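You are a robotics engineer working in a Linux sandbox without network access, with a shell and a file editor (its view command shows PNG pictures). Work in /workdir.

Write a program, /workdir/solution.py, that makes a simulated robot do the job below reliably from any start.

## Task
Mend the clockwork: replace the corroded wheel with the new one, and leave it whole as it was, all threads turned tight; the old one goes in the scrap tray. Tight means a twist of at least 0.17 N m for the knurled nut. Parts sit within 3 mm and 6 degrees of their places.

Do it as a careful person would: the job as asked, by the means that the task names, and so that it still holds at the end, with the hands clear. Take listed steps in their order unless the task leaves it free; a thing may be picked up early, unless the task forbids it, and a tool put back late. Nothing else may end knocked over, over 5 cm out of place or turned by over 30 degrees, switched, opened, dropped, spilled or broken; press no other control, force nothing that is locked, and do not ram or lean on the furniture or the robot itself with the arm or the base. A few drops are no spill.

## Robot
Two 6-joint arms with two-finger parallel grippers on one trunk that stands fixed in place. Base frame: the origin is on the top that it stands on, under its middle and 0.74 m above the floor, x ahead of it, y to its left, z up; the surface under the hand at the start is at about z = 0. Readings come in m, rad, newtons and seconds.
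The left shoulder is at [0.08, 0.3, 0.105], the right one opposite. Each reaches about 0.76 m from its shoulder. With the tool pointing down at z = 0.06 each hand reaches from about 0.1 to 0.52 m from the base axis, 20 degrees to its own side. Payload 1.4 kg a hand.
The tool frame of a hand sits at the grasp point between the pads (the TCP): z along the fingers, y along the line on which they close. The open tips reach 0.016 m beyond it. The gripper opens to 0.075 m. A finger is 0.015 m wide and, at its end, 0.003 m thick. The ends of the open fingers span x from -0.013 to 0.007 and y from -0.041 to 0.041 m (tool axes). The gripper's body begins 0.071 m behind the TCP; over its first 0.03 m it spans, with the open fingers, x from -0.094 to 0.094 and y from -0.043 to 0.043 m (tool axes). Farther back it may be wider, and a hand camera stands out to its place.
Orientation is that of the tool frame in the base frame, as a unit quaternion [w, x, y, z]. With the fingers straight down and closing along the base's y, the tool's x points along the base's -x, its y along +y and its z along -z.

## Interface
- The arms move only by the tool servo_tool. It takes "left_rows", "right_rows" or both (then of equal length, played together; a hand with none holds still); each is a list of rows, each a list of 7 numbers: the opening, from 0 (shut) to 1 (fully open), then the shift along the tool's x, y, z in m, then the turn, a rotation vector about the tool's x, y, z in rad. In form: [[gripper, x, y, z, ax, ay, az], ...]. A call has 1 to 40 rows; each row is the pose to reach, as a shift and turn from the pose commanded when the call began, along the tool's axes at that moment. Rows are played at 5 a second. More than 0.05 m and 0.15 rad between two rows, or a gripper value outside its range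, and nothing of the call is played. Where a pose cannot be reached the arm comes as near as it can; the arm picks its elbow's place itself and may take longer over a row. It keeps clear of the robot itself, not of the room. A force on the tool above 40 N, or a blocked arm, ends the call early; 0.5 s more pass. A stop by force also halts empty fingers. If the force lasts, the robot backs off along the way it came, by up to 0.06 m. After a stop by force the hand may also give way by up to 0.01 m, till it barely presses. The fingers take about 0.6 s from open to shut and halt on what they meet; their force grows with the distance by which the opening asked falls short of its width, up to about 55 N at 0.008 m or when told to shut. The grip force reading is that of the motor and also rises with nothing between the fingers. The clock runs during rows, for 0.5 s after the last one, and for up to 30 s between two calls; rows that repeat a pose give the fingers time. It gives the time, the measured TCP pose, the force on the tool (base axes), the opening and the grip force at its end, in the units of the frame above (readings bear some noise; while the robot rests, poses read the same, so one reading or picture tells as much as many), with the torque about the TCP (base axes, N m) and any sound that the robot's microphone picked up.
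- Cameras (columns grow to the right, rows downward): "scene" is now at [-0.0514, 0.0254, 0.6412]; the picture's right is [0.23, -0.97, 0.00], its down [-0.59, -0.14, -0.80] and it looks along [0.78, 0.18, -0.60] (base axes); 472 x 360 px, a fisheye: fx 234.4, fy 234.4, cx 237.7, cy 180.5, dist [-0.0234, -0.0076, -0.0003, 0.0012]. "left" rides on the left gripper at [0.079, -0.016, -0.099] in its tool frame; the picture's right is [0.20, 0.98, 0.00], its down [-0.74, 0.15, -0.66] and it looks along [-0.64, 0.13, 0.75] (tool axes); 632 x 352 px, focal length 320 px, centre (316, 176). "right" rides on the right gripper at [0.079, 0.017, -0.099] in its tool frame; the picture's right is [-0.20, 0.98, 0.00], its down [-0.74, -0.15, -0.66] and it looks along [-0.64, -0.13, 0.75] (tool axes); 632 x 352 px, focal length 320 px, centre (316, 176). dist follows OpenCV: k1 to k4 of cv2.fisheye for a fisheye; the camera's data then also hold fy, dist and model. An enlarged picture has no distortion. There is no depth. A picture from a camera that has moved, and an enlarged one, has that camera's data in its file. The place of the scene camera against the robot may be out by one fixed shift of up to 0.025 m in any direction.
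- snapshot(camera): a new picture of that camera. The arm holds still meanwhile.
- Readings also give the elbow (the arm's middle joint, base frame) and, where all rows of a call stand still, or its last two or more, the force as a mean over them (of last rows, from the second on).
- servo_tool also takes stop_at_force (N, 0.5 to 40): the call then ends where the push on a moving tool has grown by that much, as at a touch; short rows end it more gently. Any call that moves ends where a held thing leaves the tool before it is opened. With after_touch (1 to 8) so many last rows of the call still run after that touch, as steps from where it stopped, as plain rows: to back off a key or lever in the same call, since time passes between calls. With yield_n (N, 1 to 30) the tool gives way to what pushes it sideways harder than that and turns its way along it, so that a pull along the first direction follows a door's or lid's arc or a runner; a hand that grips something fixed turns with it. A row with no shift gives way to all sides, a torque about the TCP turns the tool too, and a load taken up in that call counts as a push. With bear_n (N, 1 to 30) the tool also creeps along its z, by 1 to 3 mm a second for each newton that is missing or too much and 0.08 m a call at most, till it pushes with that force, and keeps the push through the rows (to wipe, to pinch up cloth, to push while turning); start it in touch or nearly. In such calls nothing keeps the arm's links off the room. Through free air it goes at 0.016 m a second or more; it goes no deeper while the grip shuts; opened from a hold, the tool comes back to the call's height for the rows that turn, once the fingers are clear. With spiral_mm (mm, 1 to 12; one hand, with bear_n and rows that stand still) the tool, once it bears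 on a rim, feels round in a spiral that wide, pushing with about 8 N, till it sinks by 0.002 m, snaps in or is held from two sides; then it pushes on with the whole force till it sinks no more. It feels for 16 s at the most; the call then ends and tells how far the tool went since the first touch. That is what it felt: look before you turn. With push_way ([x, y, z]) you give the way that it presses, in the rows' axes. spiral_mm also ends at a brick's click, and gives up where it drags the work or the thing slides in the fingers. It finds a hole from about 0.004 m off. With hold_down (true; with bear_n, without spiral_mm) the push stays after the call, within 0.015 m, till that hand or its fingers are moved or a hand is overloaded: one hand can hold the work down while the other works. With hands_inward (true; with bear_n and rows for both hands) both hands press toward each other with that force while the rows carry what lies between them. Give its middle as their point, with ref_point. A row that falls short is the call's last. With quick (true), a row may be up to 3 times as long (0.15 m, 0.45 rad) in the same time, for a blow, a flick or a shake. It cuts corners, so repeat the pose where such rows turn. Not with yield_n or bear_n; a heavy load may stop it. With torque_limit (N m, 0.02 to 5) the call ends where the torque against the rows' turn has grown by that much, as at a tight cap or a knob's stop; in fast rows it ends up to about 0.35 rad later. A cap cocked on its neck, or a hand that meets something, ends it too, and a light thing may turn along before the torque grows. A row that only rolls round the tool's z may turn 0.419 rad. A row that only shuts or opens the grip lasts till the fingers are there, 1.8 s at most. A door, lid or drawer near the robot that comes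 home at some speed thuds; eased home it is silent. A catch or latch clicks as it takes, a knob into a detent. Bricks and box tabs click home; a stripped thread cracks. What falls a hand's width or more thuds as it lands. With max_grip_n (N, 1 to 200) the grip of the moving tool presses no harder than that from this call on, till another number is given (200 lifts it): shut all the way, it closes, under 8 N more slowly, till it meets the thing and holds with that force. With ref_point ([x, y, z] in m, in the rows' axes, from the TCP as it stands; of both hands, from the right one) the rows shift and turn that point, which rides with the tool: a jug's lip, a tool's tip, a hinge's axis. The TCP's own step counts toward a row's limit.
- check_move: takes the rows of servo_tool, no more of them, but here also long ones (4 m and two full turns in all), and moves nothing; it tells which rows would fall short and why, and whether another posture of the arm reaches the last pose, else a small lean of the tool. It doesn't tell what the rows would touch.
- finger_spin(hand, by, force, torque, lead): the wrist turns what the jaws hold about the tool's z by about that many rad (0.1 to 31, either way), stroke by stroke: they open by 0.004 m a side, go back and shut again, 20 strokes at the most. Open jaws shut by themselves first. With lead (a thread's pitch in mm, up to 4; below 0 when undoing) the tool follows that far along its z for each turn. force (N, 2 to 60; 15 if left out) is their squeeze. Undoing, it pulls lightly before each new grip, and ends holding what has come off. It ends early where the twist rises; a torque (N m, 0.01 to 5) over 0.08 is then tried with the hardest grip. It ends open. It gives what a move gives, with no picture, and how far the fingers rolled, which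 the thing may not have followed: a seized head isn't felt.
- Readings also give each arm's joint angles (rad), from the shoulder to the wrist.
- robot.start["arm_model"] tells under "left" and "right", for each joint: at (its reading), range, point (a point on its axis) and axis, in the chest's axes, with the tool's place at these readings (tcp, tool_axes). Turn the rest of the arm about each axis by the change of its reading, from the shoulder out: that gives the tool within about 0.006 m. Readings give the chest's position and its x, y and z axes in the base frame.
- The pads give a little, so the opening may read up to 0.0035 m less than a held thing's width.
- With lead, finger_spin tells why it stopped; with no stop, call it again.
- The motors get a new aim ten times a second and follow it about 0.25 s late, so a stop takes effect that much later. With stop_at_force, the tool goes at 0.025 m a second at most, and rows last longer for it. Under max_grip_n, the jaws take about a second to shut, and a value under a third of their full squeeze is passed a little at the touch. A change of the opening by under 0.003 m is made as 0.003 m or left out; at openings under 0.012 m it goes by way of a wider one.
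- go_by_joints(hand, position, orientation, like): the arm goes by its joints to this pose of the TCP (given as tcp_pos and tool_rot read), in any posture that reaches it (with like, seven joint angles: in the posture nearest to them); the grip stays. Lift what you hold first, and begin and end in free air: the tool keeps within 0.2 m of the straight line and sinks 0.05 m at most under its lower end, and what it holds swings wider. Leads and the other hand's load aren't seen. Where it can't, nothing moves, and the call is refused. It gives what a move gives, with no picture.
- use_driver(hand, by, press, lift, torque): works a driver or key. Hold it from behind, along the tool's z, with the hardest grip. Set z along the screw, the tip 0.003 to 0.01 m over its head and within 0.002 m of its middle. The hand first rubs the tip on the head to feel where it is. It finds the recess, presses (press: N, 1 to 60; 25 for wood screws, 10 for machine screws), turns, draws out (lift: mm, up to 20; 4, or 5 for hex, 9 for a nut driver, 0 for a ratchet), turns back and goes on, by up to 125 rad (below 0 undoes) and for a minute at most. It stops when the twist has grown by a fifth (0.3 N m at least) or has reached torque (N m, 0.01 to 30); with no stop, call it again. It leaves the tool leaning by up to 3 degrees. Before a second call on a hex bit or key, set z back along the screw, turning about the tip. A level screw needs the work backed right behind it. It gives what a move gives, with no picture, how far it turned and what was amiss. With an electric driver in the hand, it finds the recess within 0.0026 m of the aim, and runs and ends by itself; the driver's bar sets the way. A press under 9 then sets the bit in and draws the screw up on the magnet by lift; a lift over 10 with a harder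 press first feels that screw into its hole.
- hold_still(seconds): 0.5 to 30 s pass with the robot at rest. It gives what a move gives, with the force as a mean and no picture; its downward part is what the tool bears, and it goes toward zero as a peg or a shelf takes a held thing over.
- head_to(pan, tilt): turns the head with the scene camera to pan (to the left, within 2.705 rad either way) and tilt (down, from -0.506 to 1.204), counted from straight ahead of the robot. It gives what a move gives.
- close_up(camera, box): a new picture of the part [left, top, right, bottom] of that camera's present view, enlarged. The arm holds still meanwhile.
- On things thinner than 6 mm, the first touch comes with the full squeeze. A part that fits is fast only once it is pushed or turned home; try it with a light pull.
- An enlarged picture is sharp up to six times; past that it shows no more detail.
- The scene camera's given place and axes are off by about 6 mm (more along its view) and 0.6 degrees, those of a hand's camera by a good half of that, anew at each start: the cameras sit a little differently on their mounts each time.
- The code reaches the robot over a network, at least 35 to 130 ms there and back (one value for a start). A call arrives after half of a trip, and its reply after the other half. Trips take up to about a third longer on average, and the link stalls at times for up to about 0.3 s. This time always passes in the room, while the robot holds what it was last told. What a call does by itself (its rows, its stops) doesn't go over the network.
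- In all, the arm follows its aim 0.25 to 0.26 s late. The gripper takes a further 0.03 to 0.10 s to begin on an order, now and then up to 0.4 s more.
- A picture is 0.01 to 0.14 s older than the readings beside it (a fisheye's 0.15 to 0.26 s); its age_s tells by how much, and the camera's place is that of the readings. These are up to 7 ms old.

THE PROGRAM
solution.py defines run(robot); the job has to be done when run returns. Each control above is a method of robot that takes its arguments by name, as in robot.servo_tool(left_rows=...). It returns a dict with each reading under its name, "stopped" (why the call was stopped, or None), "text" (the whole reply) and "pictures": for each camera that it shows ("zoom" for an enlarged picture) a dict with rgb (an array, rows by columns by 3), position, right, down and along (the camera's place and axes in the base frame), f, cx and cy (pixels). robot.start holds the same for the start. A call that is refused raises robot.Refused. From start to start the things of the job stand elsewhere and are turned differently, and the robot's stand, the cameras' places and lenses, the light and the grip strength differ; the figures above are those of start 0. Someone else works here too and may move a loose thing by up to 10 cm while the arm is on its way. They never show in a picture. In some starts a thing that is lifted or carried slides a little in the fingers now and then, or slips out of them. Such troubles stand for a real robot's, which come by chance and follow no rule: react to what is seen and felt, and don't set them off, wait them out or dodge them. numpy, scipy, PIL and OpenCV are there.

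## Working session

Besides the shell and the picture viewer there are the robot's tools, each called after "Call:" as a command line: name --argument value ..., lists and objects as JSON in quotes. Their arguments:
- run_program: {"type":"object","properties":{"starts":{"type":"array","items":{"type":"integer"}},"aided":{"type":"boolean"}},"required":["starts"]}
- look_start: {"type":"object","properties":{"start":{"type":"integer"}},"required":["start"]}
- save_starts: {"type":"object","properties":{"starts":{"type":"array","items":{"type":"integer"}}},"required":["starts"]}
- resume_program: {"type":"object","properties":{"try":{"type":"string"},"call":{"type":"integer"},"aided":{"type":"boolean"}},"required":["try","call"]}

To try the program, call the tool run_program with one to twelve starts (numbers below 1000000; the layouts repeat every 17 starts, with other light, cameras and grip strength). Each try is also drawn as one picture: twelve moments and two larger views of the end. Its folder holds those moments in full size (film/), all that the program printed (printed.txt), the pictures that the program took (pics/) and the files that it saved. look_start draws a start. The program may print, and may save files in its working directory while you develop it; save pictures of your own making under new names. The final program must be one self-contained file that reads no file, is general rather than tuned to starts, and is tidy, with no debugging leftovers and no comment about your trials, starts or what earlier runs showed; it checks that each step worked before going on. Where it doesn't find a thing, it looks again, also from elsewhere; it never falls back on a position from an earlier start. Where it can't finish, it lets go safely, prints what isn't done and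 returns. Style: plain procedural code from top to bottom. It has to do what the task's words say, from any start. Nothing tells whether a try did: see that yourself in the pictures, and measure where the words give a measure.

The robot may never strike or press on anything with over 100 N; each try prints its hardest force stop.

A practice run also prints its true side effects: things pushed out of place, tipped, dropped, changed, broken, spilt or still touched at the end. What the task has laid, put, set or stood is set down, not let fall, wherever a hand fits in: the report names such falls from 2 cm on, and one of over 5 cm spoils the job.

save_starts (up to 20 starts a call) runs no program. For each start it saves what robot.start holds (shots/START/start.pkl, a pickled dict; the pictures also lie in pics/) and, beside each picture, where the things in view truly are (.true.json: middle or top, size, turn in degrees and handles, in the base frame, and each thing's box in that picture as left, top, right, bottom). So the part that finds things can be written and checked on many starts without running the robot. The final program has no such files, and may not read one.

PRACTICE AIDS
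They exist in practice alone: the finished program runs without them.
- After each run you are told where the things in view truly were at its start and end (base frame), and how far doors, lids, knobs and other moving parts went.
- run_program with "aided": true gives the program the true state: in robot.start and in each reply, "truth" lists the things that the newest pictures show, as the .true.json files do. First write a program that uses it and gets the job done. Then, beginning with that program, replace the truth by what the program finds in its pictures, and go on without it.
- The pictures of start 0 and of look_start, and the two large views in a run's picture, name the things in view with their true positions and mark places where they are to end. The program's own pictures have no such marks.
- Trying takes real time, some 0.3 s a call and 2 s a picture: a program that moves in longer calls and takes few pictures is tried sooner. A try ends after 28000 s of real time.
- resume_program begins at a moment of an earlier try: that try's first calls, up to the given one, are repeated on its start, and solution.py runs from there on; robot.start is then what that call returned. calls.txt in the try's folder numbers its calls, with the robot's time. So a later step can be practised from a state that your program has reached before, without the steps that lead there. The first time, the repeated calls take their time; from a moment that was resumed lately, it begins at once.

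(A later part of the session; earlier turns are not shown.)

```bash
cd /workdir/dev && cat job.py
```

```text
# ---------------------------------------------------------------- going about

def other_hand(hand):
    return "right" if hand == "left" else "left"


def rise(robot, hand):
    W = true_tool(hand)
    if W[2, 3] < TRAVEL_Z - 0.006:
        move(robot, hand, need(overhead(hand, W, margin=0.0), "there is no way up"))


def rest(robot, hand, anew=False):
    """Fold an arm out to its side, and there take its aim anew if asked to."""
    if not ARM[hand]["resting"]:
        rise(robot, hand)
        way = 1.4 * ARM[hand]["side"]
        x, y = ARM[hand]["point"][0][:2] + 0.19 * np.array([np.cos(way), np.sin(way)])
        reply = swing(robot, hand, pointing((x, y, 0.155), way))
        if anew:
            hold_here(robot, hand, reply)
        ARM[hand]["resting"] = True


def make_way(robot, hand):
    rest(robot, other_hand(hand))
    rise(robot, hand)


def travel(robot, hand, W, width=None, z=TRAVEL_Z):
    """Bring the tool over the pose W, with the other arm out of the way."""
    make_way(robot, hand)
    swing(robot, hand, need(overhead(hand, W, z, 0.02), "it is out of reach"), width)


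def lag(hand):
    """How far the tool is from where it was sent, which tells how hard it presses."""
    return (ARM[hand]["read"] - ARM[hand]["aim"])[:3, 3]


def creep(robot, hand, W, step=0.03):
    """A straight move that has to end without pressing hard on anything."""
    move(robot, hand, W, step)
    need(np.linalg.norm(lag(hand)) < 0.016, "something is in the way")


def nudge(robot, hand, shift, turn=(0, 0, 0), about=(0, 0, 0), step=0.03):
    """Send the tool on from where it was last sent, by a shift and a turn about a point."""
    D = frame(np.add(about, shift), rot(turn)) @ frame(np.negative(about))
    creep(robot, hand, D @ true_tool(hand, ARM[hand]["aim"]), step)


def ease(robot, hand):
    """Take back most of the push and twist with which the tool bears on something."""
    arm = ARM[hand]
    play(robot, hand, between(arm["aim"], arm["aim"] @ twist(0.65 * untwist(inv(arm["aim"]) @ arm["read"]))))


def trim(robot, hand, W):
    """Make up for what the soft arm falls short of the pose W."""
    for _ in range(3):
        short = (W - true_tool(hand))[:3, 3]
        if not 0.001 < np.linalg.norm(short) < 0.008 or np.linalg.norm(lag(hand)) > 0.007:
            break
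        nudge(robot, hand, 0.8 * short)
    need(np.linalg.norm((W - true_tool(hand))[:3, 3]) < 0.0055, "the fingers do not get round it")


# ---------------------------------------------------------------- searching

def holder(name):
    return next((hand for hand, (held, _) in WORLD["held"].items() if held == name), None)


def placed(name):
    return name in WORLD["loose"] or name in WORLD["fitted"]


def whereabouts(name):
    return WORLD["loose"][name] if name in WORLD["loose"] else WORLD["stand"] @ WORLD["fitted"][name]


def note(name, P):
    """Keep in mind where a part was seen, fitted or loose. P is None if it was not seen."""
    for record in ("loose", "fitted", "missing"):
        WORLD[record].pop(name, None)
    WORLD["done"].discard(name)
    WORLD["last seen"][name] = need(P, "it is not where it was")[:3, 3]
    B = inv(WORLD["stand"]) @ P
    up = B[2, 3] - SEAT[name][2]
    true = B[2, 2] > 0.99 and (name != "bridge" or B[0, 0] > 0.99)
    if true and np.linalg.norm(B[:2, 3] - SEAT[name][:2]) < 0.003 and abs(up) < 0.003 + THREAD * (name in NUTS):
        WORLD["fitted"][name] = raised(flat(*SEAT[name], yaw_of(B)), max(up, 0) * (name in NUTS))
    else:
        WORLD["loose"][name] = P


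def head_zoom(robot, point, size):
    pic = WORLD["lens"]
    Q = apply(inv(WORLD["head"] @ view_of(pic)["pose"]), point)
    half = max(pic["f"] * size / 2 / np.linalg.norm(Q), 30)
    u = unit(Q[:2]) * np.arccos(unit(Q)[2]) * pic["f"] + (pic["cx"], pic["cy"])
    u = np.clip(u, half, np.array(pic["rgb"].shape[1::-1]) - half)
    box = [float(x) for x in (*(u - half), *(u + half))]
    view = view_of(robot.close_up(camera="scene", box=box)["pictures"]["zoom"])
    view["pose"] = WORLD["head"] @ view["pose"]
    return view


def survey(robot, pan):
    """With both arms out of the way, enlarged pictures of the whole table."""
    for hand in ARM:
        rest(robot, hand)
    robot.head_to(pan=pan, tilt=0.95)
    WORLD["lens"] = robot.snapshot(camera="scene")["pictures"]["scene"]
    return [head_zoom(robot, (x, y, 0), 0.43) for x in (0.19, 0.39) for y in (-0.33, 0.03, 0.39)]


def check_fitted(view, T):
    """Count as missing the parts that ought to show on the stand, which is at T in the camera's frame, and do not."""
    WORLD["fitted"].update(WORLD["missing"])
    WORLD["missing"] = {}
    camera = WORLD["stand"] @ inv(T)
    loose = [(SHAPE[name], inv(camera) @ P) for name, P in WORLD["loose"].items()]
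    for name in [name for name in STACK[::-1] if name in WORLD["fitted"]]:
        part = SHAPE[name]["plain"] if name in NUTS else SHAPE[name]
        found = fit(view, [(part, np.eye(4))], T @ WORLD["fitted"][name], spread(0.0006, (1, 1, 2)),
                    fitted_parts(camera, name) + loose, 2, SHAPE[name]["turns"])
        say("audit", name, "%.2f" % found["score"], found["count"])
        if found["score"] < 0.25 and found["count"] > 0.4 * len(part["edges"]):
            WORLD["last seen"][name] = whereabouts(name)[:3, 3]
            WORLD["done"].discard(name)
            WORLD["missing"][name] = WORLD["fitted"].pop(name)


def find_stand(robot, views):
    """Find the stand, and from its size in the picture how high the head's camera truly is."""
    E = [oblong(0.0999, 0.0499, 0.0267, 16, 8), oblong(0.1101, 0.0598, 0.0215, 12, 6)]
    if "bridge" in WORLD["fitted"]:
        E += [oblong(0.0999, 0.0119, 0.085, 12, 1), ring(0.026, 0.098, n=20)]
    for x, y, yaw in scan(views, np.vstack(E), np.arange(0, np.pi, 0.04), 3):
        view = head_zoom(robot, (x, y, 0.05), 0.27)
        T0 = inv(view["pose"]) @ flat(x, y, 0, yaw)
        found = fit(view, movement_parts(), T0, along_ray(T0, 0.018, spread(0.005, (0.8, 0.8, 2.5))), tries=24, turns=(0, np.pi))
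        trace("head stand", "", view, found, movement_parts(), (), T0)
        if found["score"] > (0.45 if WORLD["stand"] is None else 0.36):
            S = view["pose"] @ found["pose"]
            if WORLD["stand"] is None:
                WORLD["head"] = raised(WORLD["head"], -S[2, 3])
                for view in views:
                    view["pose"] = raised(view["pose"], -S[2, 3])
            S = flat(*S[:2, 3], 0, yaw_of(S))
            if WORLD["stand"] is None or np.abs(untwist(inv(WORLD["stand"]) @ S) / (1, 1, 1, 1, 1, 5)).max() > 0.003:
                WORLD["stand"] = S
            check_fitted(view, found["pose"])
            return True
    return False


def overlook(robot):
    """Look over the table for the stand, the tray and the bare places. Returns the pictures."""
    for pan in (0.0, 0.3, -0.3):
        views = survey(robot, pan)
        tray = tray_in(views) if find_stand(robot, views) else None
        if tray is not None:
            WORLD.update(tray=tray, bare=bare_table(views), doubt=False)
            WORLD.setdefault("at first", top_view(views, 0.008))
            return views
    raise Mishap("the stand or the scrap tray is nowhere to be seen")


def is_corroded(view, name, T):
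    u = np.round(pixels(view, apply(T, ring(0.85 * SHAPE[name]["radius"], 0.01)[:, :3]))).astype(int)
    u = np.clip(u, 0, np.array(view["free"].shape[::-1]) - 1)
    r, g, _ = np.median(view["rgb"][u[:, 1], u[:, 0]], 0)
    return g > 1.15 * r


def find_spare(robot, views):
    """The pose of the new wheel if the head sees it stand on the table, else None."""
    best = (0.45, None)
    for x, y, _ in scan(views, ring(SHAPE["new wheel"]["radius"] - 0.001, 0.011), [0], 8):
        view = head_zoom(robot, (x, y, 0.01), field("new wheel"))
        T0 = inv(view["pose"]) @ flat(x, y, 0)
        found = fit_part(view, "new wheel", T0, along_ray(T0, 0.008, spread(0.002, (6, 6, 4))), tries=12)
        if found["score"] > best[0] and not is_corroded(view, "new wheel", found["pose"]):
            best = (found["score"], view["pose"] @ found["pose"])
        if best[0] > 0.6:
            break
    return best[1]


def identify(robot, hand, name, point, up):
    """The pose of a part that lies any way up near a point, as this hand sees it, or None."""
    wide = look(robot, hand, point, 0.3 if name == "bridge" else field(name) + 0.09)
    camera = camera_pose(hand, wide)
    up, others = camera[:3, :3].T @ up, fitted_parts(camera, name)
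    known = [apply(inv(camera) @ whereabouts(other), MIDDLE[:3, 3])
             for other in {*WORLD["loose"], *NUTS} - {name} if placed(other)]
    tried = []
    for draft in drafts(wide, name, apply(inv(camera), point), up, (0.93, 1.04, 1.17, 1.32, 1.5), others, 6, 2):
        p = apply(draft["pose"], MIDDLE[:3, 3])
        if draft["even"] < 0.2 or len(tried) > 2 or any(np.linalg.norm(unit(q) - unit(p)) * p[2] < 0.013 for q in tried + known):
            continue
        tried.append(p)
        view = wide if name == "bridge" else look(robot, hand, apply(camera, p), 1.1 * field(name))
        fits = [detailed(view, name, close["pose"], others)
                for close in drafts(view, name, p, up, (0.9, 0.95, 1, 1.05, 1.1), others, 2, 8)[:6]]
        best = max(fits, key=lambda found: found["even"] * faces(name, found["pose"]))["pose"]
        found = either_way_up(view, name, best, others)
        trace("id %.2f " % found["even"] + name, hand, view, found, [(SHAPE[name], np.eye(4))], others, draft["pose"])
        if (found["score"] > 0.48 and found["even"] > (0.52 if "wheel" in name else 0.35) and faces(name, found["pose"])
                and (name == "bridge" or is_corroded(view, name, found["pose"]) == (name == "old wheel"))):
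            return camera @ found["pose"]
    return None


def examine(robot, name, point):
    """Bring a hand's camera to a point on the table and look for a part there. Its pose, or None."""
    for hand, W in vantages(point):
        meet_stand(robot, hand)
        make_way(robot, hand)
        if passable(robot, hand, [W], 0.075):
            swing(robot, hand, W, 0.075)
            P = identify(robot, hand, name, point, (0, 0, 1))
            return P if P is not None and -0.025 < lowest(name, P) < (0.11 if on_stand(P) else 0.05) else None
    return None


def search(robot, name):
    """Look for a part where the table has changed and where it was last, and now and then all over the table."""
    views = overlook(robot)
    if placed(name):
        return
    P = None if name in WORLD["last seen"] else find_spare(robot, views)
    last = WORLD["last seen"].get(name, WORLD["stand"][:3, 3])
    suspects = changes(top_view(views, 0.008), WORLD["at first"], ~WORLD["bare"] & ~under_parts(0.012))
    all_over = [np.array(p) for p in product((0.15, 0.27, 0.39, 0.51), np.arange(-0.6, 0.7, 0.15))]
    say("search", name, "last", last, "suspects", np.round(suspects, 3).tolist())
    for places in (suspects, [last[:2]], all_over * (WORLD["attempt"] % 4 == 3)):
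        for x, y in sorted(places, key=lambda p: np.linalg.norm(p - last[:2])):
            P = examine(robot, name, np.array([x, y, 0.015])) if P is None else P
    note(name, need(P, "it is nowhere to be seen"))
    say("found", name, untwist(P), "stand", untwist(WORLD["stand"]), "tray", WORLD["tray"][:2, 3])


# ---------------------------------------------------------------- taking and setting down

def meet_stand(robot, hand):
    """Let a hand that has not seen the stand yet have a look at the whole of it, if it is near enough."""
    S = WORLD["stand"]
    out = from_base(hand, S[:3, 3])
    if not ARM[hand]["known"] and np.linalg.norm(out) < 0.58:
        yaw = yaw_of(S) + np.pi / 2
        yaw += np.pi * (np.cos(yaw - bearing(hand, S[:3, 3])) < 0)
        p = S[:2, 3] - 0.035 * np.array([np.cos(yaw), np.sin(yaw)]) - unit(out) * max(np.linalg.norm(out) - 0.4, 0)
        travel(robot, hand, pointing((*p, 0), yaw), None, 0.16)
        check_stand(robot, hand)


def check_stand(robot, hand, view=None):
    WORLD["doubt"] = not sight_stand(hand, view or look(robot, hand))
    need(not WORLD["doubt"], "the stand is not where it was")


def reach_fitted(robot, hand, name, W):
    """Bring the open fingers round a part of the movement."""
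    meet_stand(robot, hand)
    travel(robot, hand, W, opening(name))
    check_stand(robot, hand)
    creep(robot, hand, raised(W, 0.018))
    check_stand(robot, hand)
    creep(robot, hand, W, 0.01)
    check_stand(robot, hand)
    trim(robot, hand, W)


def close_in(robot, hand, name, P, W):
    """Bring the open fingers to the pose W round the part at P, following it by eye. Returns where it is."""
    stages = (0.012, 5, 0.045, 0.02), (0.003, 3, 0.02, 0.02), (0.002, 2, 0.0, 0.01), (0.002, 2, 0.0, None)
    for shift, tilt, back, step in stages:
        seen = sight_part(robot, hand, name, P, shift, tilt)
        if not holder(name):
            note(name, seen)
        R = tipping(P[:3, 2], need(seen, "it is not where it was")[:3, 2])
        if name == "bridge":
            R = rot(seen[:3, 2] * wrapped(2 * yaw_of(inv(frame(R=R) @ P) @ seen)) / 2) @ R
        W, P = frame(seen[:3, 3], R if step else None) @ frame(-P[:3, 3]) @ W, seen
        if step:
            creep(robot, hand, short_of(hand, W, back), step)
    trim(robot, hand, W)
    return P


def draw_off(robot, hand):
    """Raise a held part straight up till it is free of its pin or of the table."""
    name, B = WORLD["held"][hand]
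    W = true_tool(hand)
    up = min(clearance(name, W @ B) + 0.003, TRAVEL_Z - W[2, 3])
    if up > 0:
        move(robot, hand, raised(W, up), 0.01)


def squeezed(hand, name, P):
    """The pose in the tool's frame of a part that stood at P, once the fingers have pushed it to their middle."""
    B = inv(true_tool(hand)) @ P
    pads = np.array([0, 0, SHAPE[name]["pads"][int(B[2, 2] > 0)]])
    return frame(apply(B, pads) * (1, 0, 1), tipping(B[:3, 2], unit(B[:3, 2] * (1, 0, 1))) @ B[:3, :3]) @ frame(-pads)


def lift(robot, hand, name, P):
    """Shut the fingers on the part at P and lift it."""
    set_grip(robot, hand, 0)
    WORLD["loose"].pop(name, None)
    WORLD["fitted"].pop(name, None)
    WORLD["held"][hand] = name, squeezed(hand, name, P)
    state(hand, "shut on " + name)
    need(gripping(hand), "it is not in the fingers")
    WORLD["missed"].pop(name, None)
    draw_off(robot, hand)
    sight_held(robot, hand)
    rise(robot, hand)
    return hand


def take(robot, name):
    """Pick a part up with the handiest grip that the robot can get to. Returns the hand."""
    P = whereabouts(name)
    for hand, W in islice(grips(name, P), 80):
        meet_stand(robot, hand)
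        make_way(robot, hand)
        if passable(robot, hand, [overhead(hand, W), raised(W, 0.03), W], opening(name)):
            say("take", name, hand, untwist(inv(W) @ P), "aside %.2f" % wrapped(heading(W) - bearing(hand, P[:3, 3])))
            if name in WORLD["fitted"]:
< truncated lines 337-426 >
...h_down(robot, hand, W if seen is None else frame((seen - P)[:3, 3]) @ W)
            nudge(robot, hand, step, step=0.005)
            state(hand, "dragged")
            rise(robot, hand)
            set_grip(robot, hand, 0.075)
            return
    raise Mishap("it is out of reach")


def set_down(robot, hand, P):
    """Stand the held part at P on the table or in the tray."""
    name, B = WORLD["held"][hand]
    travel(robot, hand, need(tool_for(hand, name, P, B), "the place is out of reach"))
    sight_held(robot, hand, False)
    W = tool_below(hand, P)
    touch_down(robot, hand, W)
    P = let_go(robot, hand)
    note(name, sight_part(robot, hand, name, P, 0.003, 3))
    say("set down", name, untwist(WORLD["loose"][name]))


def park(robot, name):
    """Stand a part upright on the bare table."""
    hand = in_hand(robot, name)
    set_down(robot, hand, free_place(hand))


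def fetch(robot, name):
    """Get a part into a hand that can bring it to where it belongs, by way of the table if need be."""
    for _ in range(4):
        hand = in_hand(robot, name)
        if suits(hand, name, WORLD["held"][hand][1], 0.04):
            return hand
        park(robot, name)
    raise Mishap("no hand can bring it there")


def scrap(robot, name):
    """Lay a wheel in the scrap tray."""
    hand, tray = fetch(robot, name), WORLD["tray"]
    way = bearing(hand, tray[:3, 3])
    travel(robot, hand, pointing(apply(flat(*tray[:3, 3], way), (-0.05, -0.13 * ARM[hand]["side"], 0)), way), z=0.15)
    view = look(robot, hand)
    blank(view, apply(inv(ARM[hand]["mount"]) @ WORLD["held"][hand][1], ring(0.032, 0.01)[:, :3]))
    view["pose"] = camera_pose(hand, view)
    seen = tray_in([view])
    say("tray", tray[:2, 3], None if seen is None else seen[:2, 3])
    WORLD["doubt"] = seen is None or np.linalg.norm((seen - tray)[:3, 3]) > 0.035
    need(not WORLD["doubt"], "the tray is not where it was")
    set_down(robot, hand, seen)
    P = WORLD["loose"][name]
    need(np.linalg.norm((P - seen)[:2, 3]) < 0.025 and P[2, 2] > 0.98, "it does not lie flat in the tray")
    WORLD["done"].add(name)


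# ---------------------------------------------------------------- fitting a part on its pins

def shrunk(v, by):
    return unit(v) * max(np.linalg.norm(v) - by, 0)


def misfit(hand, goal):
    """Where the held part is, the level shift and the turn that put it over the goal, and how far its holes are off."""
    name, B = WORLD["held"][hand]
    now = true_tool(hand) @ B
    shift = (goal - now)[:3, 3] * (1, 1, 0)
    turn = np.r_[shrunk(np.cross(now[:3, 2], (0, 0, 1))[:2], 0.012), yaw_of(inv(now) @ goal) * (name == "bridge")]
    return now[:3, 3], shift, turn, np.linalg.norm(shift) + 0.07 * abs(turn[2]) + 0.03 * np.linalg.norm(turn[:2])


def watch(robot, hand):
    view = sight_held(robot, hand)
    check_stand(robot, hand, view if WORLD["held"][hand][0] == "bridge" else None)


def thread_on(robot, hand):
    """Lower the held part, steering by the pictures, till its pins have entered it."""
    name, B = WORLD["held"][hand]
    meet_stand(robot, hand)
    travel(robot, hand, need(tool_for(hand, name, seat(name), B), "its seat is out of reach"))
    watch(robot, hand)
    W, pin = tool_below(hand, seat(name)), SHAPE[name]["pin"]
    goal = W @ WORLD["held"][hand][1]
    creep(robot, hand, raised(W, pin + 0.011), 0.02)
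    free, blocked, middle = max(lag(hand)[2], -0.002), 0, goal
    for _ in range(30):
        watch(robot, hand)
        p, shift, turn, off = misfit(hand, goal)
        above = p[2] - goal[2, 3] - pin
        say("thread", name, "above %.1f off %.1f" % (above * 1e3, off * 1e3), (shift[:2] * 1e3).round(1), np.degrees(turn).round(1), "lag", (lag(hand) * 1e3).round(1))
        need(off < 0.02, "it has shifted in the fingers")
        if above < -0.003:
            need(off < 0.003, "it went down beside its pin")
            return goal
        if above < 0.001 and lag(hand)[2] > free + 0.0045 or above < 0.005 and lag(hand)[2] > free + 0.007:
            blocked += 1
            drop = (0.0, 0.002, -0.012)[(blocked - 1) % 3]
            if drop < 0:
                way = heading(W) + (0, np.pi, np.pi / 2, -np.pi / 2)[(blocked // 3 - 1) % 4] + np.pi * (above > 0)
                goal = frame((0.0012 * np.cos(way), 0.0012 * np.sin(way), 0)) @ middle
        elif above < -0.0014 and off < 0.003:
            nudge(robot, hand, (0, 0, -0.004), step=0.003)
            continue
        elif off < 0.0009:
            drop = np.clip(above - 0.002, 0.004, 0.006)
        else:
            drop = np.clip(above - 0.003 - 0.3 * off, 0.0, 0.005)
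        nudge(robot, hand, 0.8 * shift - (0, 0, drop), 0.8 * turn, p, step=0.003)
        for _ in range(4 if off > 0.0009 or above > drop else 0):
            p, shift, turn, off = misfit(hand, goal)
            if off > 0.0005 and np.linalg.norm(lag(hand)[:2]) < 0.007:
                nudge(robot, hand, shift, turn, p)
    raise Mishap("it does not go on")


def put_on(robot, hand):
    """Slide the held wheel or bridge down onto its seat."""
    name = WORLD["held"][hand][0]
    goal = thread_on(robot, hand)
    for _ in range(3):
        height = (true_tool(hand) @ WORLD["held"][hand][1] - goal)[2, 3]
        nudge(robot, hand, (0, 0, lag(hand)[2] - height - 0.006), step=0.004)
        watch(robot, hand)
        state(hand, "pressed")
        if (true_tool(hand) @ WORLD["held"][hand][1] - goal)[2, 3] < 0.0015:
            break
    P = let_go(robot, hand)
    WORLD["fitted"][name] = inv(WORLD["stand"]) @ P
    sight_stand(hand, look(robot, hand))
    P = sight_part(robot, hand, name, P, 0.002, 2)
    note(name, P)
    say("seated", name, ((inv(seat(name)) @ P)[:3, 3] * 1e3).round(1), np.degrees(P[:2, 2]).round(1))
    need(name in WORLD["fitted"], "it is not on its seat")


# ---------------------------------------------------------------- the nuts

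def arc(hand, name, lean, a, b, rise_a, rise_b, step):
    """Tool poses that turn a nut from the heading a to the heading b."""
    n = max(1, int(np.ceil(abs(b - a) / step)))
    poses = [nut_pose(name, a + (b - a) * t, lean, rise_a + (rise_b - rise_a) * t) for t in np.arange(1, n + 1) / n]
    return [forward(hand, need(joints_for(hand, W, -0.03), "it is out of reach"))[0] for W in poses]


def heading_now(hand, name):
    ahead = bearing(hand, seat(name)[:3, 3])
    return ahead + wrapped(heading(true_tool(hand, ARM[hand]["aim"])) - ahead)


def stroke(robot, hand, name, lean, a, b, rise_a, rise_b, grip):
    """Open, go back to the heading a, shut to the width grip, and turn the nut to the heading b."""
    back = arc(hand, name, lean, heading_now(hand, name), a, rise_a, rise_a, 0.42)
    back[:1] = between(ARM[hand]["aim"], back[0], 0.1, 0.44)
    turn = arc(hand, name, lean, a, b, rise_a, rise_b, 0.42) if a != b else []
    grips = [0.035 / 0.075] * (len(back) + 2) + [grip / 0.075] * (len(turn) + 1)
    play(robot, hand, [ARM[hand]["aim"]] + back + back[-1:] * 2 + turn, grips, quick=True)


def nut_height(robot, hand, name, guess):
    """How far a nut on or over its stud stands above its seat."""
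    WORLD["fitted"][name] = raised(frame(SEAT[name]), guess)
    sight_stand(hand, look(robot, hand))
    P = raised(seat(name), guess)
    view = look(robot, hand, apply(P, (0, 0, 0.01)), field(name) + 0.006)
    camera = camera_pose(hand, view)
    for aside, tries in ((0.0006, 6), (0.002, 30)):
        found = fit_part(view, name, inv(camera) @ P, spread(np.array([aside, aside, 0.003]), 1000 * aside + 0.4), tries=tries)
        if found["score"] > 0.5:
            break
    WORLD["last seen"][name] = P[:3, 3]
    if found["score"] < 0.3:
        note(name, None)
    say("nut", ((camera @ found["pose"] - seat(name))[:3, 3] * 1e3).round(1))
    return (camera @ found["pose"] - seat(name))[2, 3]


def reach_nut(robot, name):
    """Bring the open fingers round a nut on its stud. Returns the hand, its lean and the ends of its strokes."""
    hand, lean, _, _ = nut_grip(name)
    WORLD["done"].discard(name)
    P = WORLD["stand"] @ WORLD["fitted"][name]
    reach_fitted(robot, hand, name, need(tool_for(hand, name, P, usual_hold(name, lean)), "it is out of reach"))
    return nut_grip(name, [hand])


def unscrew(robot, name):
    """Turn a nut off its stud and lift it away."""
    hand, lean, a, b = reach_nut(robot, name)
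    height = nut_height(robot, hand, name, WORLD["fitted"][name][2, 3] - SEAT[name][2])
    for _ in range(30):
        up = min(height, THREAD)
        stroke(robot, hand, name, lean, a, b, up, up + 0.003, 0.0)
        height += PITCH * (b - a) / (2 * np.pi)
        state(hand, "height %.1f" % (height * 1e3))
        need(ARM[hand]["width"] > 0.02, "the fingers came off it")
        if height > THREAD + 0.0003:
            nudge(robot, hand, (0, 0, 0.006))
            state(hand, "pull")
            height = nut_height(robot, hand, name, THREAD + 0.003)
            if height > THREAD + 0.002:
                return lift(robot, hand, name, raised(seat(name), height))
            nudge(robot, hand, (0, 0, -0.008))
    raise Mishap("it does not come off")


def twist_felt(hand):
    return -ARM[hand]["moment"] @ ARM[hand]["read"][:3, 2]


def tighten(robot, hand, name, lean, a, b, up):
    """Turn a nut slowly with the full grip till it is tight. False if the stroke ends before that."""
    stroke(robot, hand, name, lean, b, b, up, up, 0.0)
    reply = play(robot, hand, arc(hand, name, lean, b, a + 0.3, up, up, 0.12), torque_limit=0.13)
    way, firm = heading_now(hand, name), 0
    state(hand, "slow to %.2f of %.2f" % (way, a))
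    while reply["stopped"] and way > a + 0.1:
        way -= 0.05 if twist_felt(hand) > 0.12 else 0.1
        play(robot, hand, arc(hand, name, lean, way, way, up, up, 1))
        say("torque %.2f lag %.3f" % (twist_felt(hand), rotvec((ARM[hand]["read"] @ inv(ARM[hand]["aim"]))[:3, :3])[2]))
        firm += twist_felt(hand) > 0.32
        if firm > 5 or firm > 1 and twist_felt(hand) > 0.42:
            ease(robot, hand)
            return True
    ease(robot, hand)
    return False


def screw_on(robot, hand):
    """Put the held nut on its stud and turn it tight."""
    name = WORLD["held"][hand][0]
    thread_on(robot, hand)
    nudge(robot, hand, (0, 0, min(lag(hand)[2] - 0.004, 0)))
    ease(robot, hand)
    set_grip(robot, hand, 0.035)
    del WORLD["held"][hand]
    WORLD["fitted"][name] = raised(frame(SEAT[name]), THREAD)
    turn_home(robot, name, *nut_grip(name, [hand]))


def turn_home(robot, name, hand, lean, a, b):
    """Run a nut down its stud with light strokes, then tighten it."""
    look_from, travel_down = heading_now(hand, name), PITCH * (b - a) / (2 * np.pi)
    height = WORLD["fitted"][name][2, 3] - SEAT[name][2]
    for _ in range(6):
        height = nut_height(robot, hand, name, height)
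        if height > THREAD + 0.003:
            note(name, raised(seat(name), height))
            raise Mishap("it has not reached its thread")
        sag = max(-lag(hand)[2], 0)
        for _ in range(int(min(height - 0.0008, 0.0045) / travel_down)):
            stroke(robot, hand, name, lean, b, a, height + sag - 0.001, height + sag - 0.0015 - travel_down, 0.0225)
            height -= travel_down
            state(hand, "fast")
        tight = height < 0.0016 and any(tighten(robot, hand, name, lean, a, b, sag) for _ in range(3))
        stroke(robot, hand, name, lean, look_from, look_from, height + sag, height + sag, 0.035)
        if tight:
            need(nut_height(robot, hand, name, 0.0) < 0.0015, "it binds before it is home")
            WORLD["done"].add(name)
            return
    raise Mishap("it does not get tight")


# ---------------------------------------------------------------- the job

STACK = ("old wheel", "new wheel", "third wheel", "escape wheel", "bridge", *NUTS)
ATTEMPTS = 12


def take_off(robot, name):
    if name in NUTS and name in WORLD["fitted"]:
        unscrew(robot, name)
    park(robot, name)


def put_back(robot, name):
    if name in WORLD["fitted"]:
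        turn_home(robot, name, *reach_nut(robot, name))
    else:
        (screw_on if name in NUTS else put_on)(robot, fetch(robot, name))


def inspect(robot, _):
    overlook(robot)


def not_done():
    """The parts that are not yet as they are to end, in the order in which they are due."""
    return [name for name in STACK if name not in WORLD["done" if name in ("old wheel", *NUTS) else "fitted"]]


def next_step():
    """The step that is due as things now are, and the name of its part."""
    if WORLD["doubt"]:
        return inspect, "movement"
    for name, _ in WORLD["held"].values():
        return park, name
    for name in STACK:
        if not placed(name):
            return search, name
    top_down = [name for name in STACK[::-1] if name in WORLD["fitted"]]
    for name, P in WORLD["loose"].items():
        if len(WORLD["missed"].get(name, ())) > 1:
            return drag_clear, name
        if on_stand(P):
            return (take_off, top_down[0]) if buried(name) else (park, name)
    for name in not_done():
        if name not in NUTS and top_down and STACK.index(top_down[0]) > STACK.index(name):
            return take_off, top_down[0]
        return scrap if name == "old wheel" else put_back, name
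    return inspect, "whole job"


def free_hands(robot, _):
    """Lift what is held clear. Open fingers that carry nothing, lest they drag what they are shut on, and draw back."""
    for hand, arm in ARM.items():
        if hand in WORLD["held"] and not gripping(hand):
            WORLD["last seen"][WORLD["held"].pop(hand)[0]] = true_tool(hand)[:3, 3]
        if hand in WORLD["held"]:
            draw_off(robot, hand)
            continue
        if arm["grip"] < 0.35:
            set_grip(robot, hand, max(arm["width"] + 0.012, 0.028))
        rest(robot, hand, True)


def attempt(robot, step, name):
    """Try a step. If it goes wrong, leave the hands so that any other step can follow, and return False."""
    try:
        step(robot, name)
        return True
    except (Mishap, robot.Refused, ArithmeticError, LookupError, ValueError, cv2.error) as mishap:
        print(f"{name}: {mishap}")
        say("MISHAP", name, mishap)
    if step is not free_hands:
        attempt(robot, free_hands, name)
    return False


def withdraw(robot, _):
    """Set down whatever is still held, and fold the arms away."""
    for hand in list(WORLD["held"]):
        set_down(robot, hand, free_place(hand))
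    for hand in ARM:
        rest(robot, hand)


def begin(robot):
    WORLD.clear()
    WORLD.update({"stand": None, "head": np.eye(4), "attempt": 0, "doubt": False, "done": set(),
                  "fitted": {name: frame(SEAT[name]) for name in SEAT if name != "new wheel"},
                  "loose": {}, "held": {}, "missing": {}, "last seen": {}, "missed": {}})
    set_up_arms(robot.start)
    for hand in ARM:
        calibrate_camera(hand, robot.start["pictures"][hand])
```

```bash
cd /workdir/dev && sed -n 325,430p job.py; cat full.py; cat mk mkf rs ed.py lg.py
```

```text
    return hand


def take(robot, name):
    """Pick a part up with the handiest grip that the robot can get to. Returns the hand."""
    P = whereabouts(name)
    for hand, W in islice(grips(name, P), 80):
        meet_stand(robot, hand)
        make_way(robot, hand)
        if passable(robot, hand, [overhead(hand, W), raised(W, 0.03), W], opening(name)):
            say("take", name, hand, untwist(inv(W) @ P), "aside %.2f" % wrapped(heading(W) - bearing(hand, P[:3, 3])))
            if name in WORLD["fitted"]:
                reach_fitted(robot, hand, name, W)
                return lift(robot, hand, name, P)
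            travel(robot, hand, W, opening(name))
            WORLD["missed"].setdefault(name, []).append(W)
            if max(true_tool(hand)[2, 2], W[2, 2]) > -0.992:
                creep(robot, hand, short_of(hand, W, 0.08))
            return lift(robot, hand, name, close_in(robot, hand, name, P, W))
    raise Mishap("it is out of reach")


def hold_aloft(robot, hand):
    p = np.array([0.24, 0.16 * ARM[hand]["side"], 0])
    travel(robot, hand, pointing(p, bearing(hand, p)), z=0.2)


def hand_over(robot, giver, G):
    """Hold out at G a part that is held by its underside, for the other hand to take by its top. Returns that hand."""
    name, taker = WORLD["held"][giver][0], other_hand(giver)
    meet_stand(robot, taker)
    hold_aloft(robot, giver)
    swing(robot, giver, G)
    sight_held(robot, giver)
    P = true_tool(giver) @ WORLD["held"][giver][1]
    try:
        swing(robot, taker, backed(crosswise(name, P), 0.07), opening(name))
        P = need(identify(robot, taker, name, apply(P, MIDDLE[:3, 3]), P[:3, 2]), "the other hand does not see it")
        if P[:3, 2] @ true_tool(taker)[:3, 2] > 0.9:
            WORLD["held"][giver] = name, WORLD["held"][giver][1] @ FLIP
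        need(P[:3, 2] @ true_tool(taker)[:3, 2] < -0.9, "it does not face the other hand")
        P = close_in(robot, taker, name, P, crosswise(name, P))
        set_grip(robot, taker, 0)
        state(taker, "shut on " + name)
        need(abs(ARM[taker]["width"] - SHAPE[name]["width"] + 0.0013) < 0.002, "the other hand misses it")
        WORLD["held"] = {taker: (name, squeezed(taker, name, P))}
    finally:
        empty = giver if taker in WORLD["held"] else taker
        set_grip(robot, empty, opening(name), 2)
        if np.linalg.norm((true_tool(giver) - true_tool(taker))[:3, 3]) < 0.08:
            move(robot, empty, backed(true_tool(empty, ARM[empty]["aim"]), 0.045), 0.015)
    hold_aloft(robot, taker)
    sight_held(robot, taker)
    return taker


def in_hand(robot, name):
    """Get a part into a hand, turning it over if it lies upside down and the hands can meet. Returns the hand."""
    hand = holder(name) or take(robot, name)
    G = meeting(hand, other_hand(hand)) if WORLD["held"][hand][1][2, 2] > 0.75 and WORLD["attempt"] % 4 < 3 else None
    return hand if G is None else hand_over(robot, hand, G)


def let_go(robot, hand):
    """Ease the pressure, open the fingers and draw them up. Returns where the part was left."""
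    name, B = WORLD["held"][hand]
    P = true_tool(hand) @ B
    ease(robot, hand)
    set_grip(robot, hand, opening(name))
    del WORLD["held"][hand]
    WORLD["last seen"][name] = P[:3, 3]
    nudge(robot, hand, (0, 0, min(0.025, 0.132 - true_tool(hand)[2, 3])), step=0.013)
    return P


def touch_down(robot, hand, W):
    """Come down on the pose W till the tool bears lightly on something."""
    creep(robot, hand, raised(W, 0.03))
    creep(robot, hand, raised(W, -0.004), 0.007)
    for _ in range(6):
        state(hand, "down")
        if lag(hand)[2] > 0.005:
            break
        nudge(robot, hand, (0, 0, -0.003))
    need(lag(hand)[2] > 0.004, "there is nothing under the hand")


def drag_clear(robot, name):
    """Drag a part that the fingers do not get round into the open, under their shut tips."""
    P, step = WORLD["loose"][name], way_out(name)
    del WORLD["missed"][name]
    for hand, W in islice(fingertips(name, step), 40):
        meet_stand(robot, hand)
        make_way(robot, hand)
        if passable(robot, hand, [overhead(hand, W), W, frame(step) @ W], 0.0):
            travel(robot, hand, W, 0.075)
            sight_stand(hand, look(robot, hand))
            seen = sight_part(robot, hand, name, P, 0.006, 4)
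            del WORLD["loose"][name]
            set_grip(robot, hand, 0)
            say("drag", name, hand, step, W[:3, 3])
            touch_down(robot, hand, W if seen is None else frame((seen - P)[:3, 3]) @ W)
            nudge(robot, hand, step, step=0.005)
            state(hand, "dragged")
            rise(robot, hand)
            set_grip(robot, hand, 0.075)


def main(robot, fresh=True):
    if fresh:
        begin(robot)
    tried = Counter()
    while True:
        step, name = next_step()
        WORLD["attempt"] = tried[step, name]
        tried[step, name] += 1
        if WORLD["attempt"] == ATTEMPTS:
            break
        checkpoint("%s_%s" % (step.__name__, name.split()[0]))
        say("=====", step.__name__, name, WORLD["attempt"])
        if attempt(robot, step, name) and next_step() == (step, name) == (inspect, "whole job"):
            break
    for count in range(4):
        WORLD["attempt"] = count
        if attempt(robot, withdraw, "hands"):
            break
    print("Not done: " + ", ".join(not_done()) if not_done() else "Done.")
#!/bin/sh
cd /workdir/dev; cat vis.py fit.py shapes.py arm.py scene.py plan.py job.py dbg.py $1 > ../solution.py; python3 -m py_compile ../solution.py
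#!/usr/bin/env python3
import re, py_compile
src = ''.join(open('/workdir/dev/' + f).read() for f in 'vis.py fit.py shapes.py arm.py scene.py plan.py job.py full.py'.split())
src = src.replace('def main(robot, fresh=True):\n    if fresh:\n        begin(robot)\n', 'def run(robot):\n    begin(robot)\n')
src = ''.join(l for l in src.splitlines(True) if not re.match(r'\s+(say|state|trace|checkpoint)\(', l))
open('/workdir/solution.py', 'w').write(src)
py_compile.compile('/workdir/solution.py', doraise=True)
import ast, builtins
tree = ast.parse(src)
defined = {n.name for n in ast.walk(tree) if isinstance(n, (ast.FunctionDef, ast.ClassDef))}
loads = [n.id for n in ast.walk(tree) if isinstance(n, ast.Name) and isinstance(n.ctx, ast.Load)]
stores = {n.id for n in ast.walk(tree) if isinstance(n, ast.Name) and isinstance(n.ctx, ast.Store)} | {a.arg for a in ast.walk(tree) if isinstance(a, ast.arg)}
print('unused functions', defined - set(loads) - {'run'})
print('unknown names', set(loads) - defined - stores - set(dir(builtins)) - {'np', 'cv2', 'Rotation', 'Counter', 'islice', 'product', 'mishap'})
for f in ast.walk(tree):
    if isinstance(f, ast.FunctionDef):
        st = {n.id for n in ast.walk(f) if isinstance(n, ast.Name) and isinstance(n.ctx, ast.Store)} | {a.arg for a in f.args.args}
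        ld = {n.id for n in ast.walk(f) if isinstance(n, ast.Name) and isinstance(n.ctx, ast.Load)}
        if st - ld - {'_'}: print('unused in', f.name, st - ld - {'_'})
top = {t.id for n in tree.body if isinstance(n, ast.Assign) for t in ast.walk(n) if isinstance(t, ast.Name) and isinstance(t.ctx, ast.Store)}
print('unused constants', top - set(loads), 'lines', src.count('\n'), 'longest', max(map(len, src.splitlines())))
#!/bin/sh
cd /workdir/dev
cat > e16.py <<EOT

_main = main


def main(robot):
    restore('$1'); WORLD["missed"] = {}; WORLD.setdefault("missing", {})
    _main(robot, False)
EOT
cat full.py e16.py > e17.py; ./mk e17.py
class F:
    def __init__(s,n): s.n='/workdir/dev/'+n; s.s=open(s.n).read()
    def rep(s,a,b):
        assert s.s.count(a)==1,(s.n,s.s.count(a),a)
        s.s=s.s.replace(a,b); s.save()
    def cut(s,a,b,new):
        i=s.s.index(a); j=s.s.index(b,i+1) if b else len(s.s); s.s=s.s[:i]+new+s.s[j:]; s.save()
    def save(s): open(s.n,'w').write(s.s)
import pickle,sys,numpy as np
np.set_printoptions(precision=4,suppress=True,linewidth=200)
L=pickle.load(open(f'/workdir/runs/{sys.argv[1]}/log.pkl','rb')); h=sys.argv[2]
for n,name,k,r,t in L[int(sys.argv[3])-1:int(sys.argv[4])]:
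    if name in('close_up','snapshot','check_move'): continue
    rows=k.get(h+'_rows'); 
    print(n,name,'%.1f'%r['time_s'],len(rows) if rows else '',(np.array(rows[-1])*[75,1e3,1e3,1e3,57.3,57.3,57.3]).round(1) if rows else '','->',(np.array(r[h+'_tcp_pos'])*1e3).round(1),'F',r[h+'_wrist_force'],'w',r[h+'_grip_width'],r['stopped'] or '')
```

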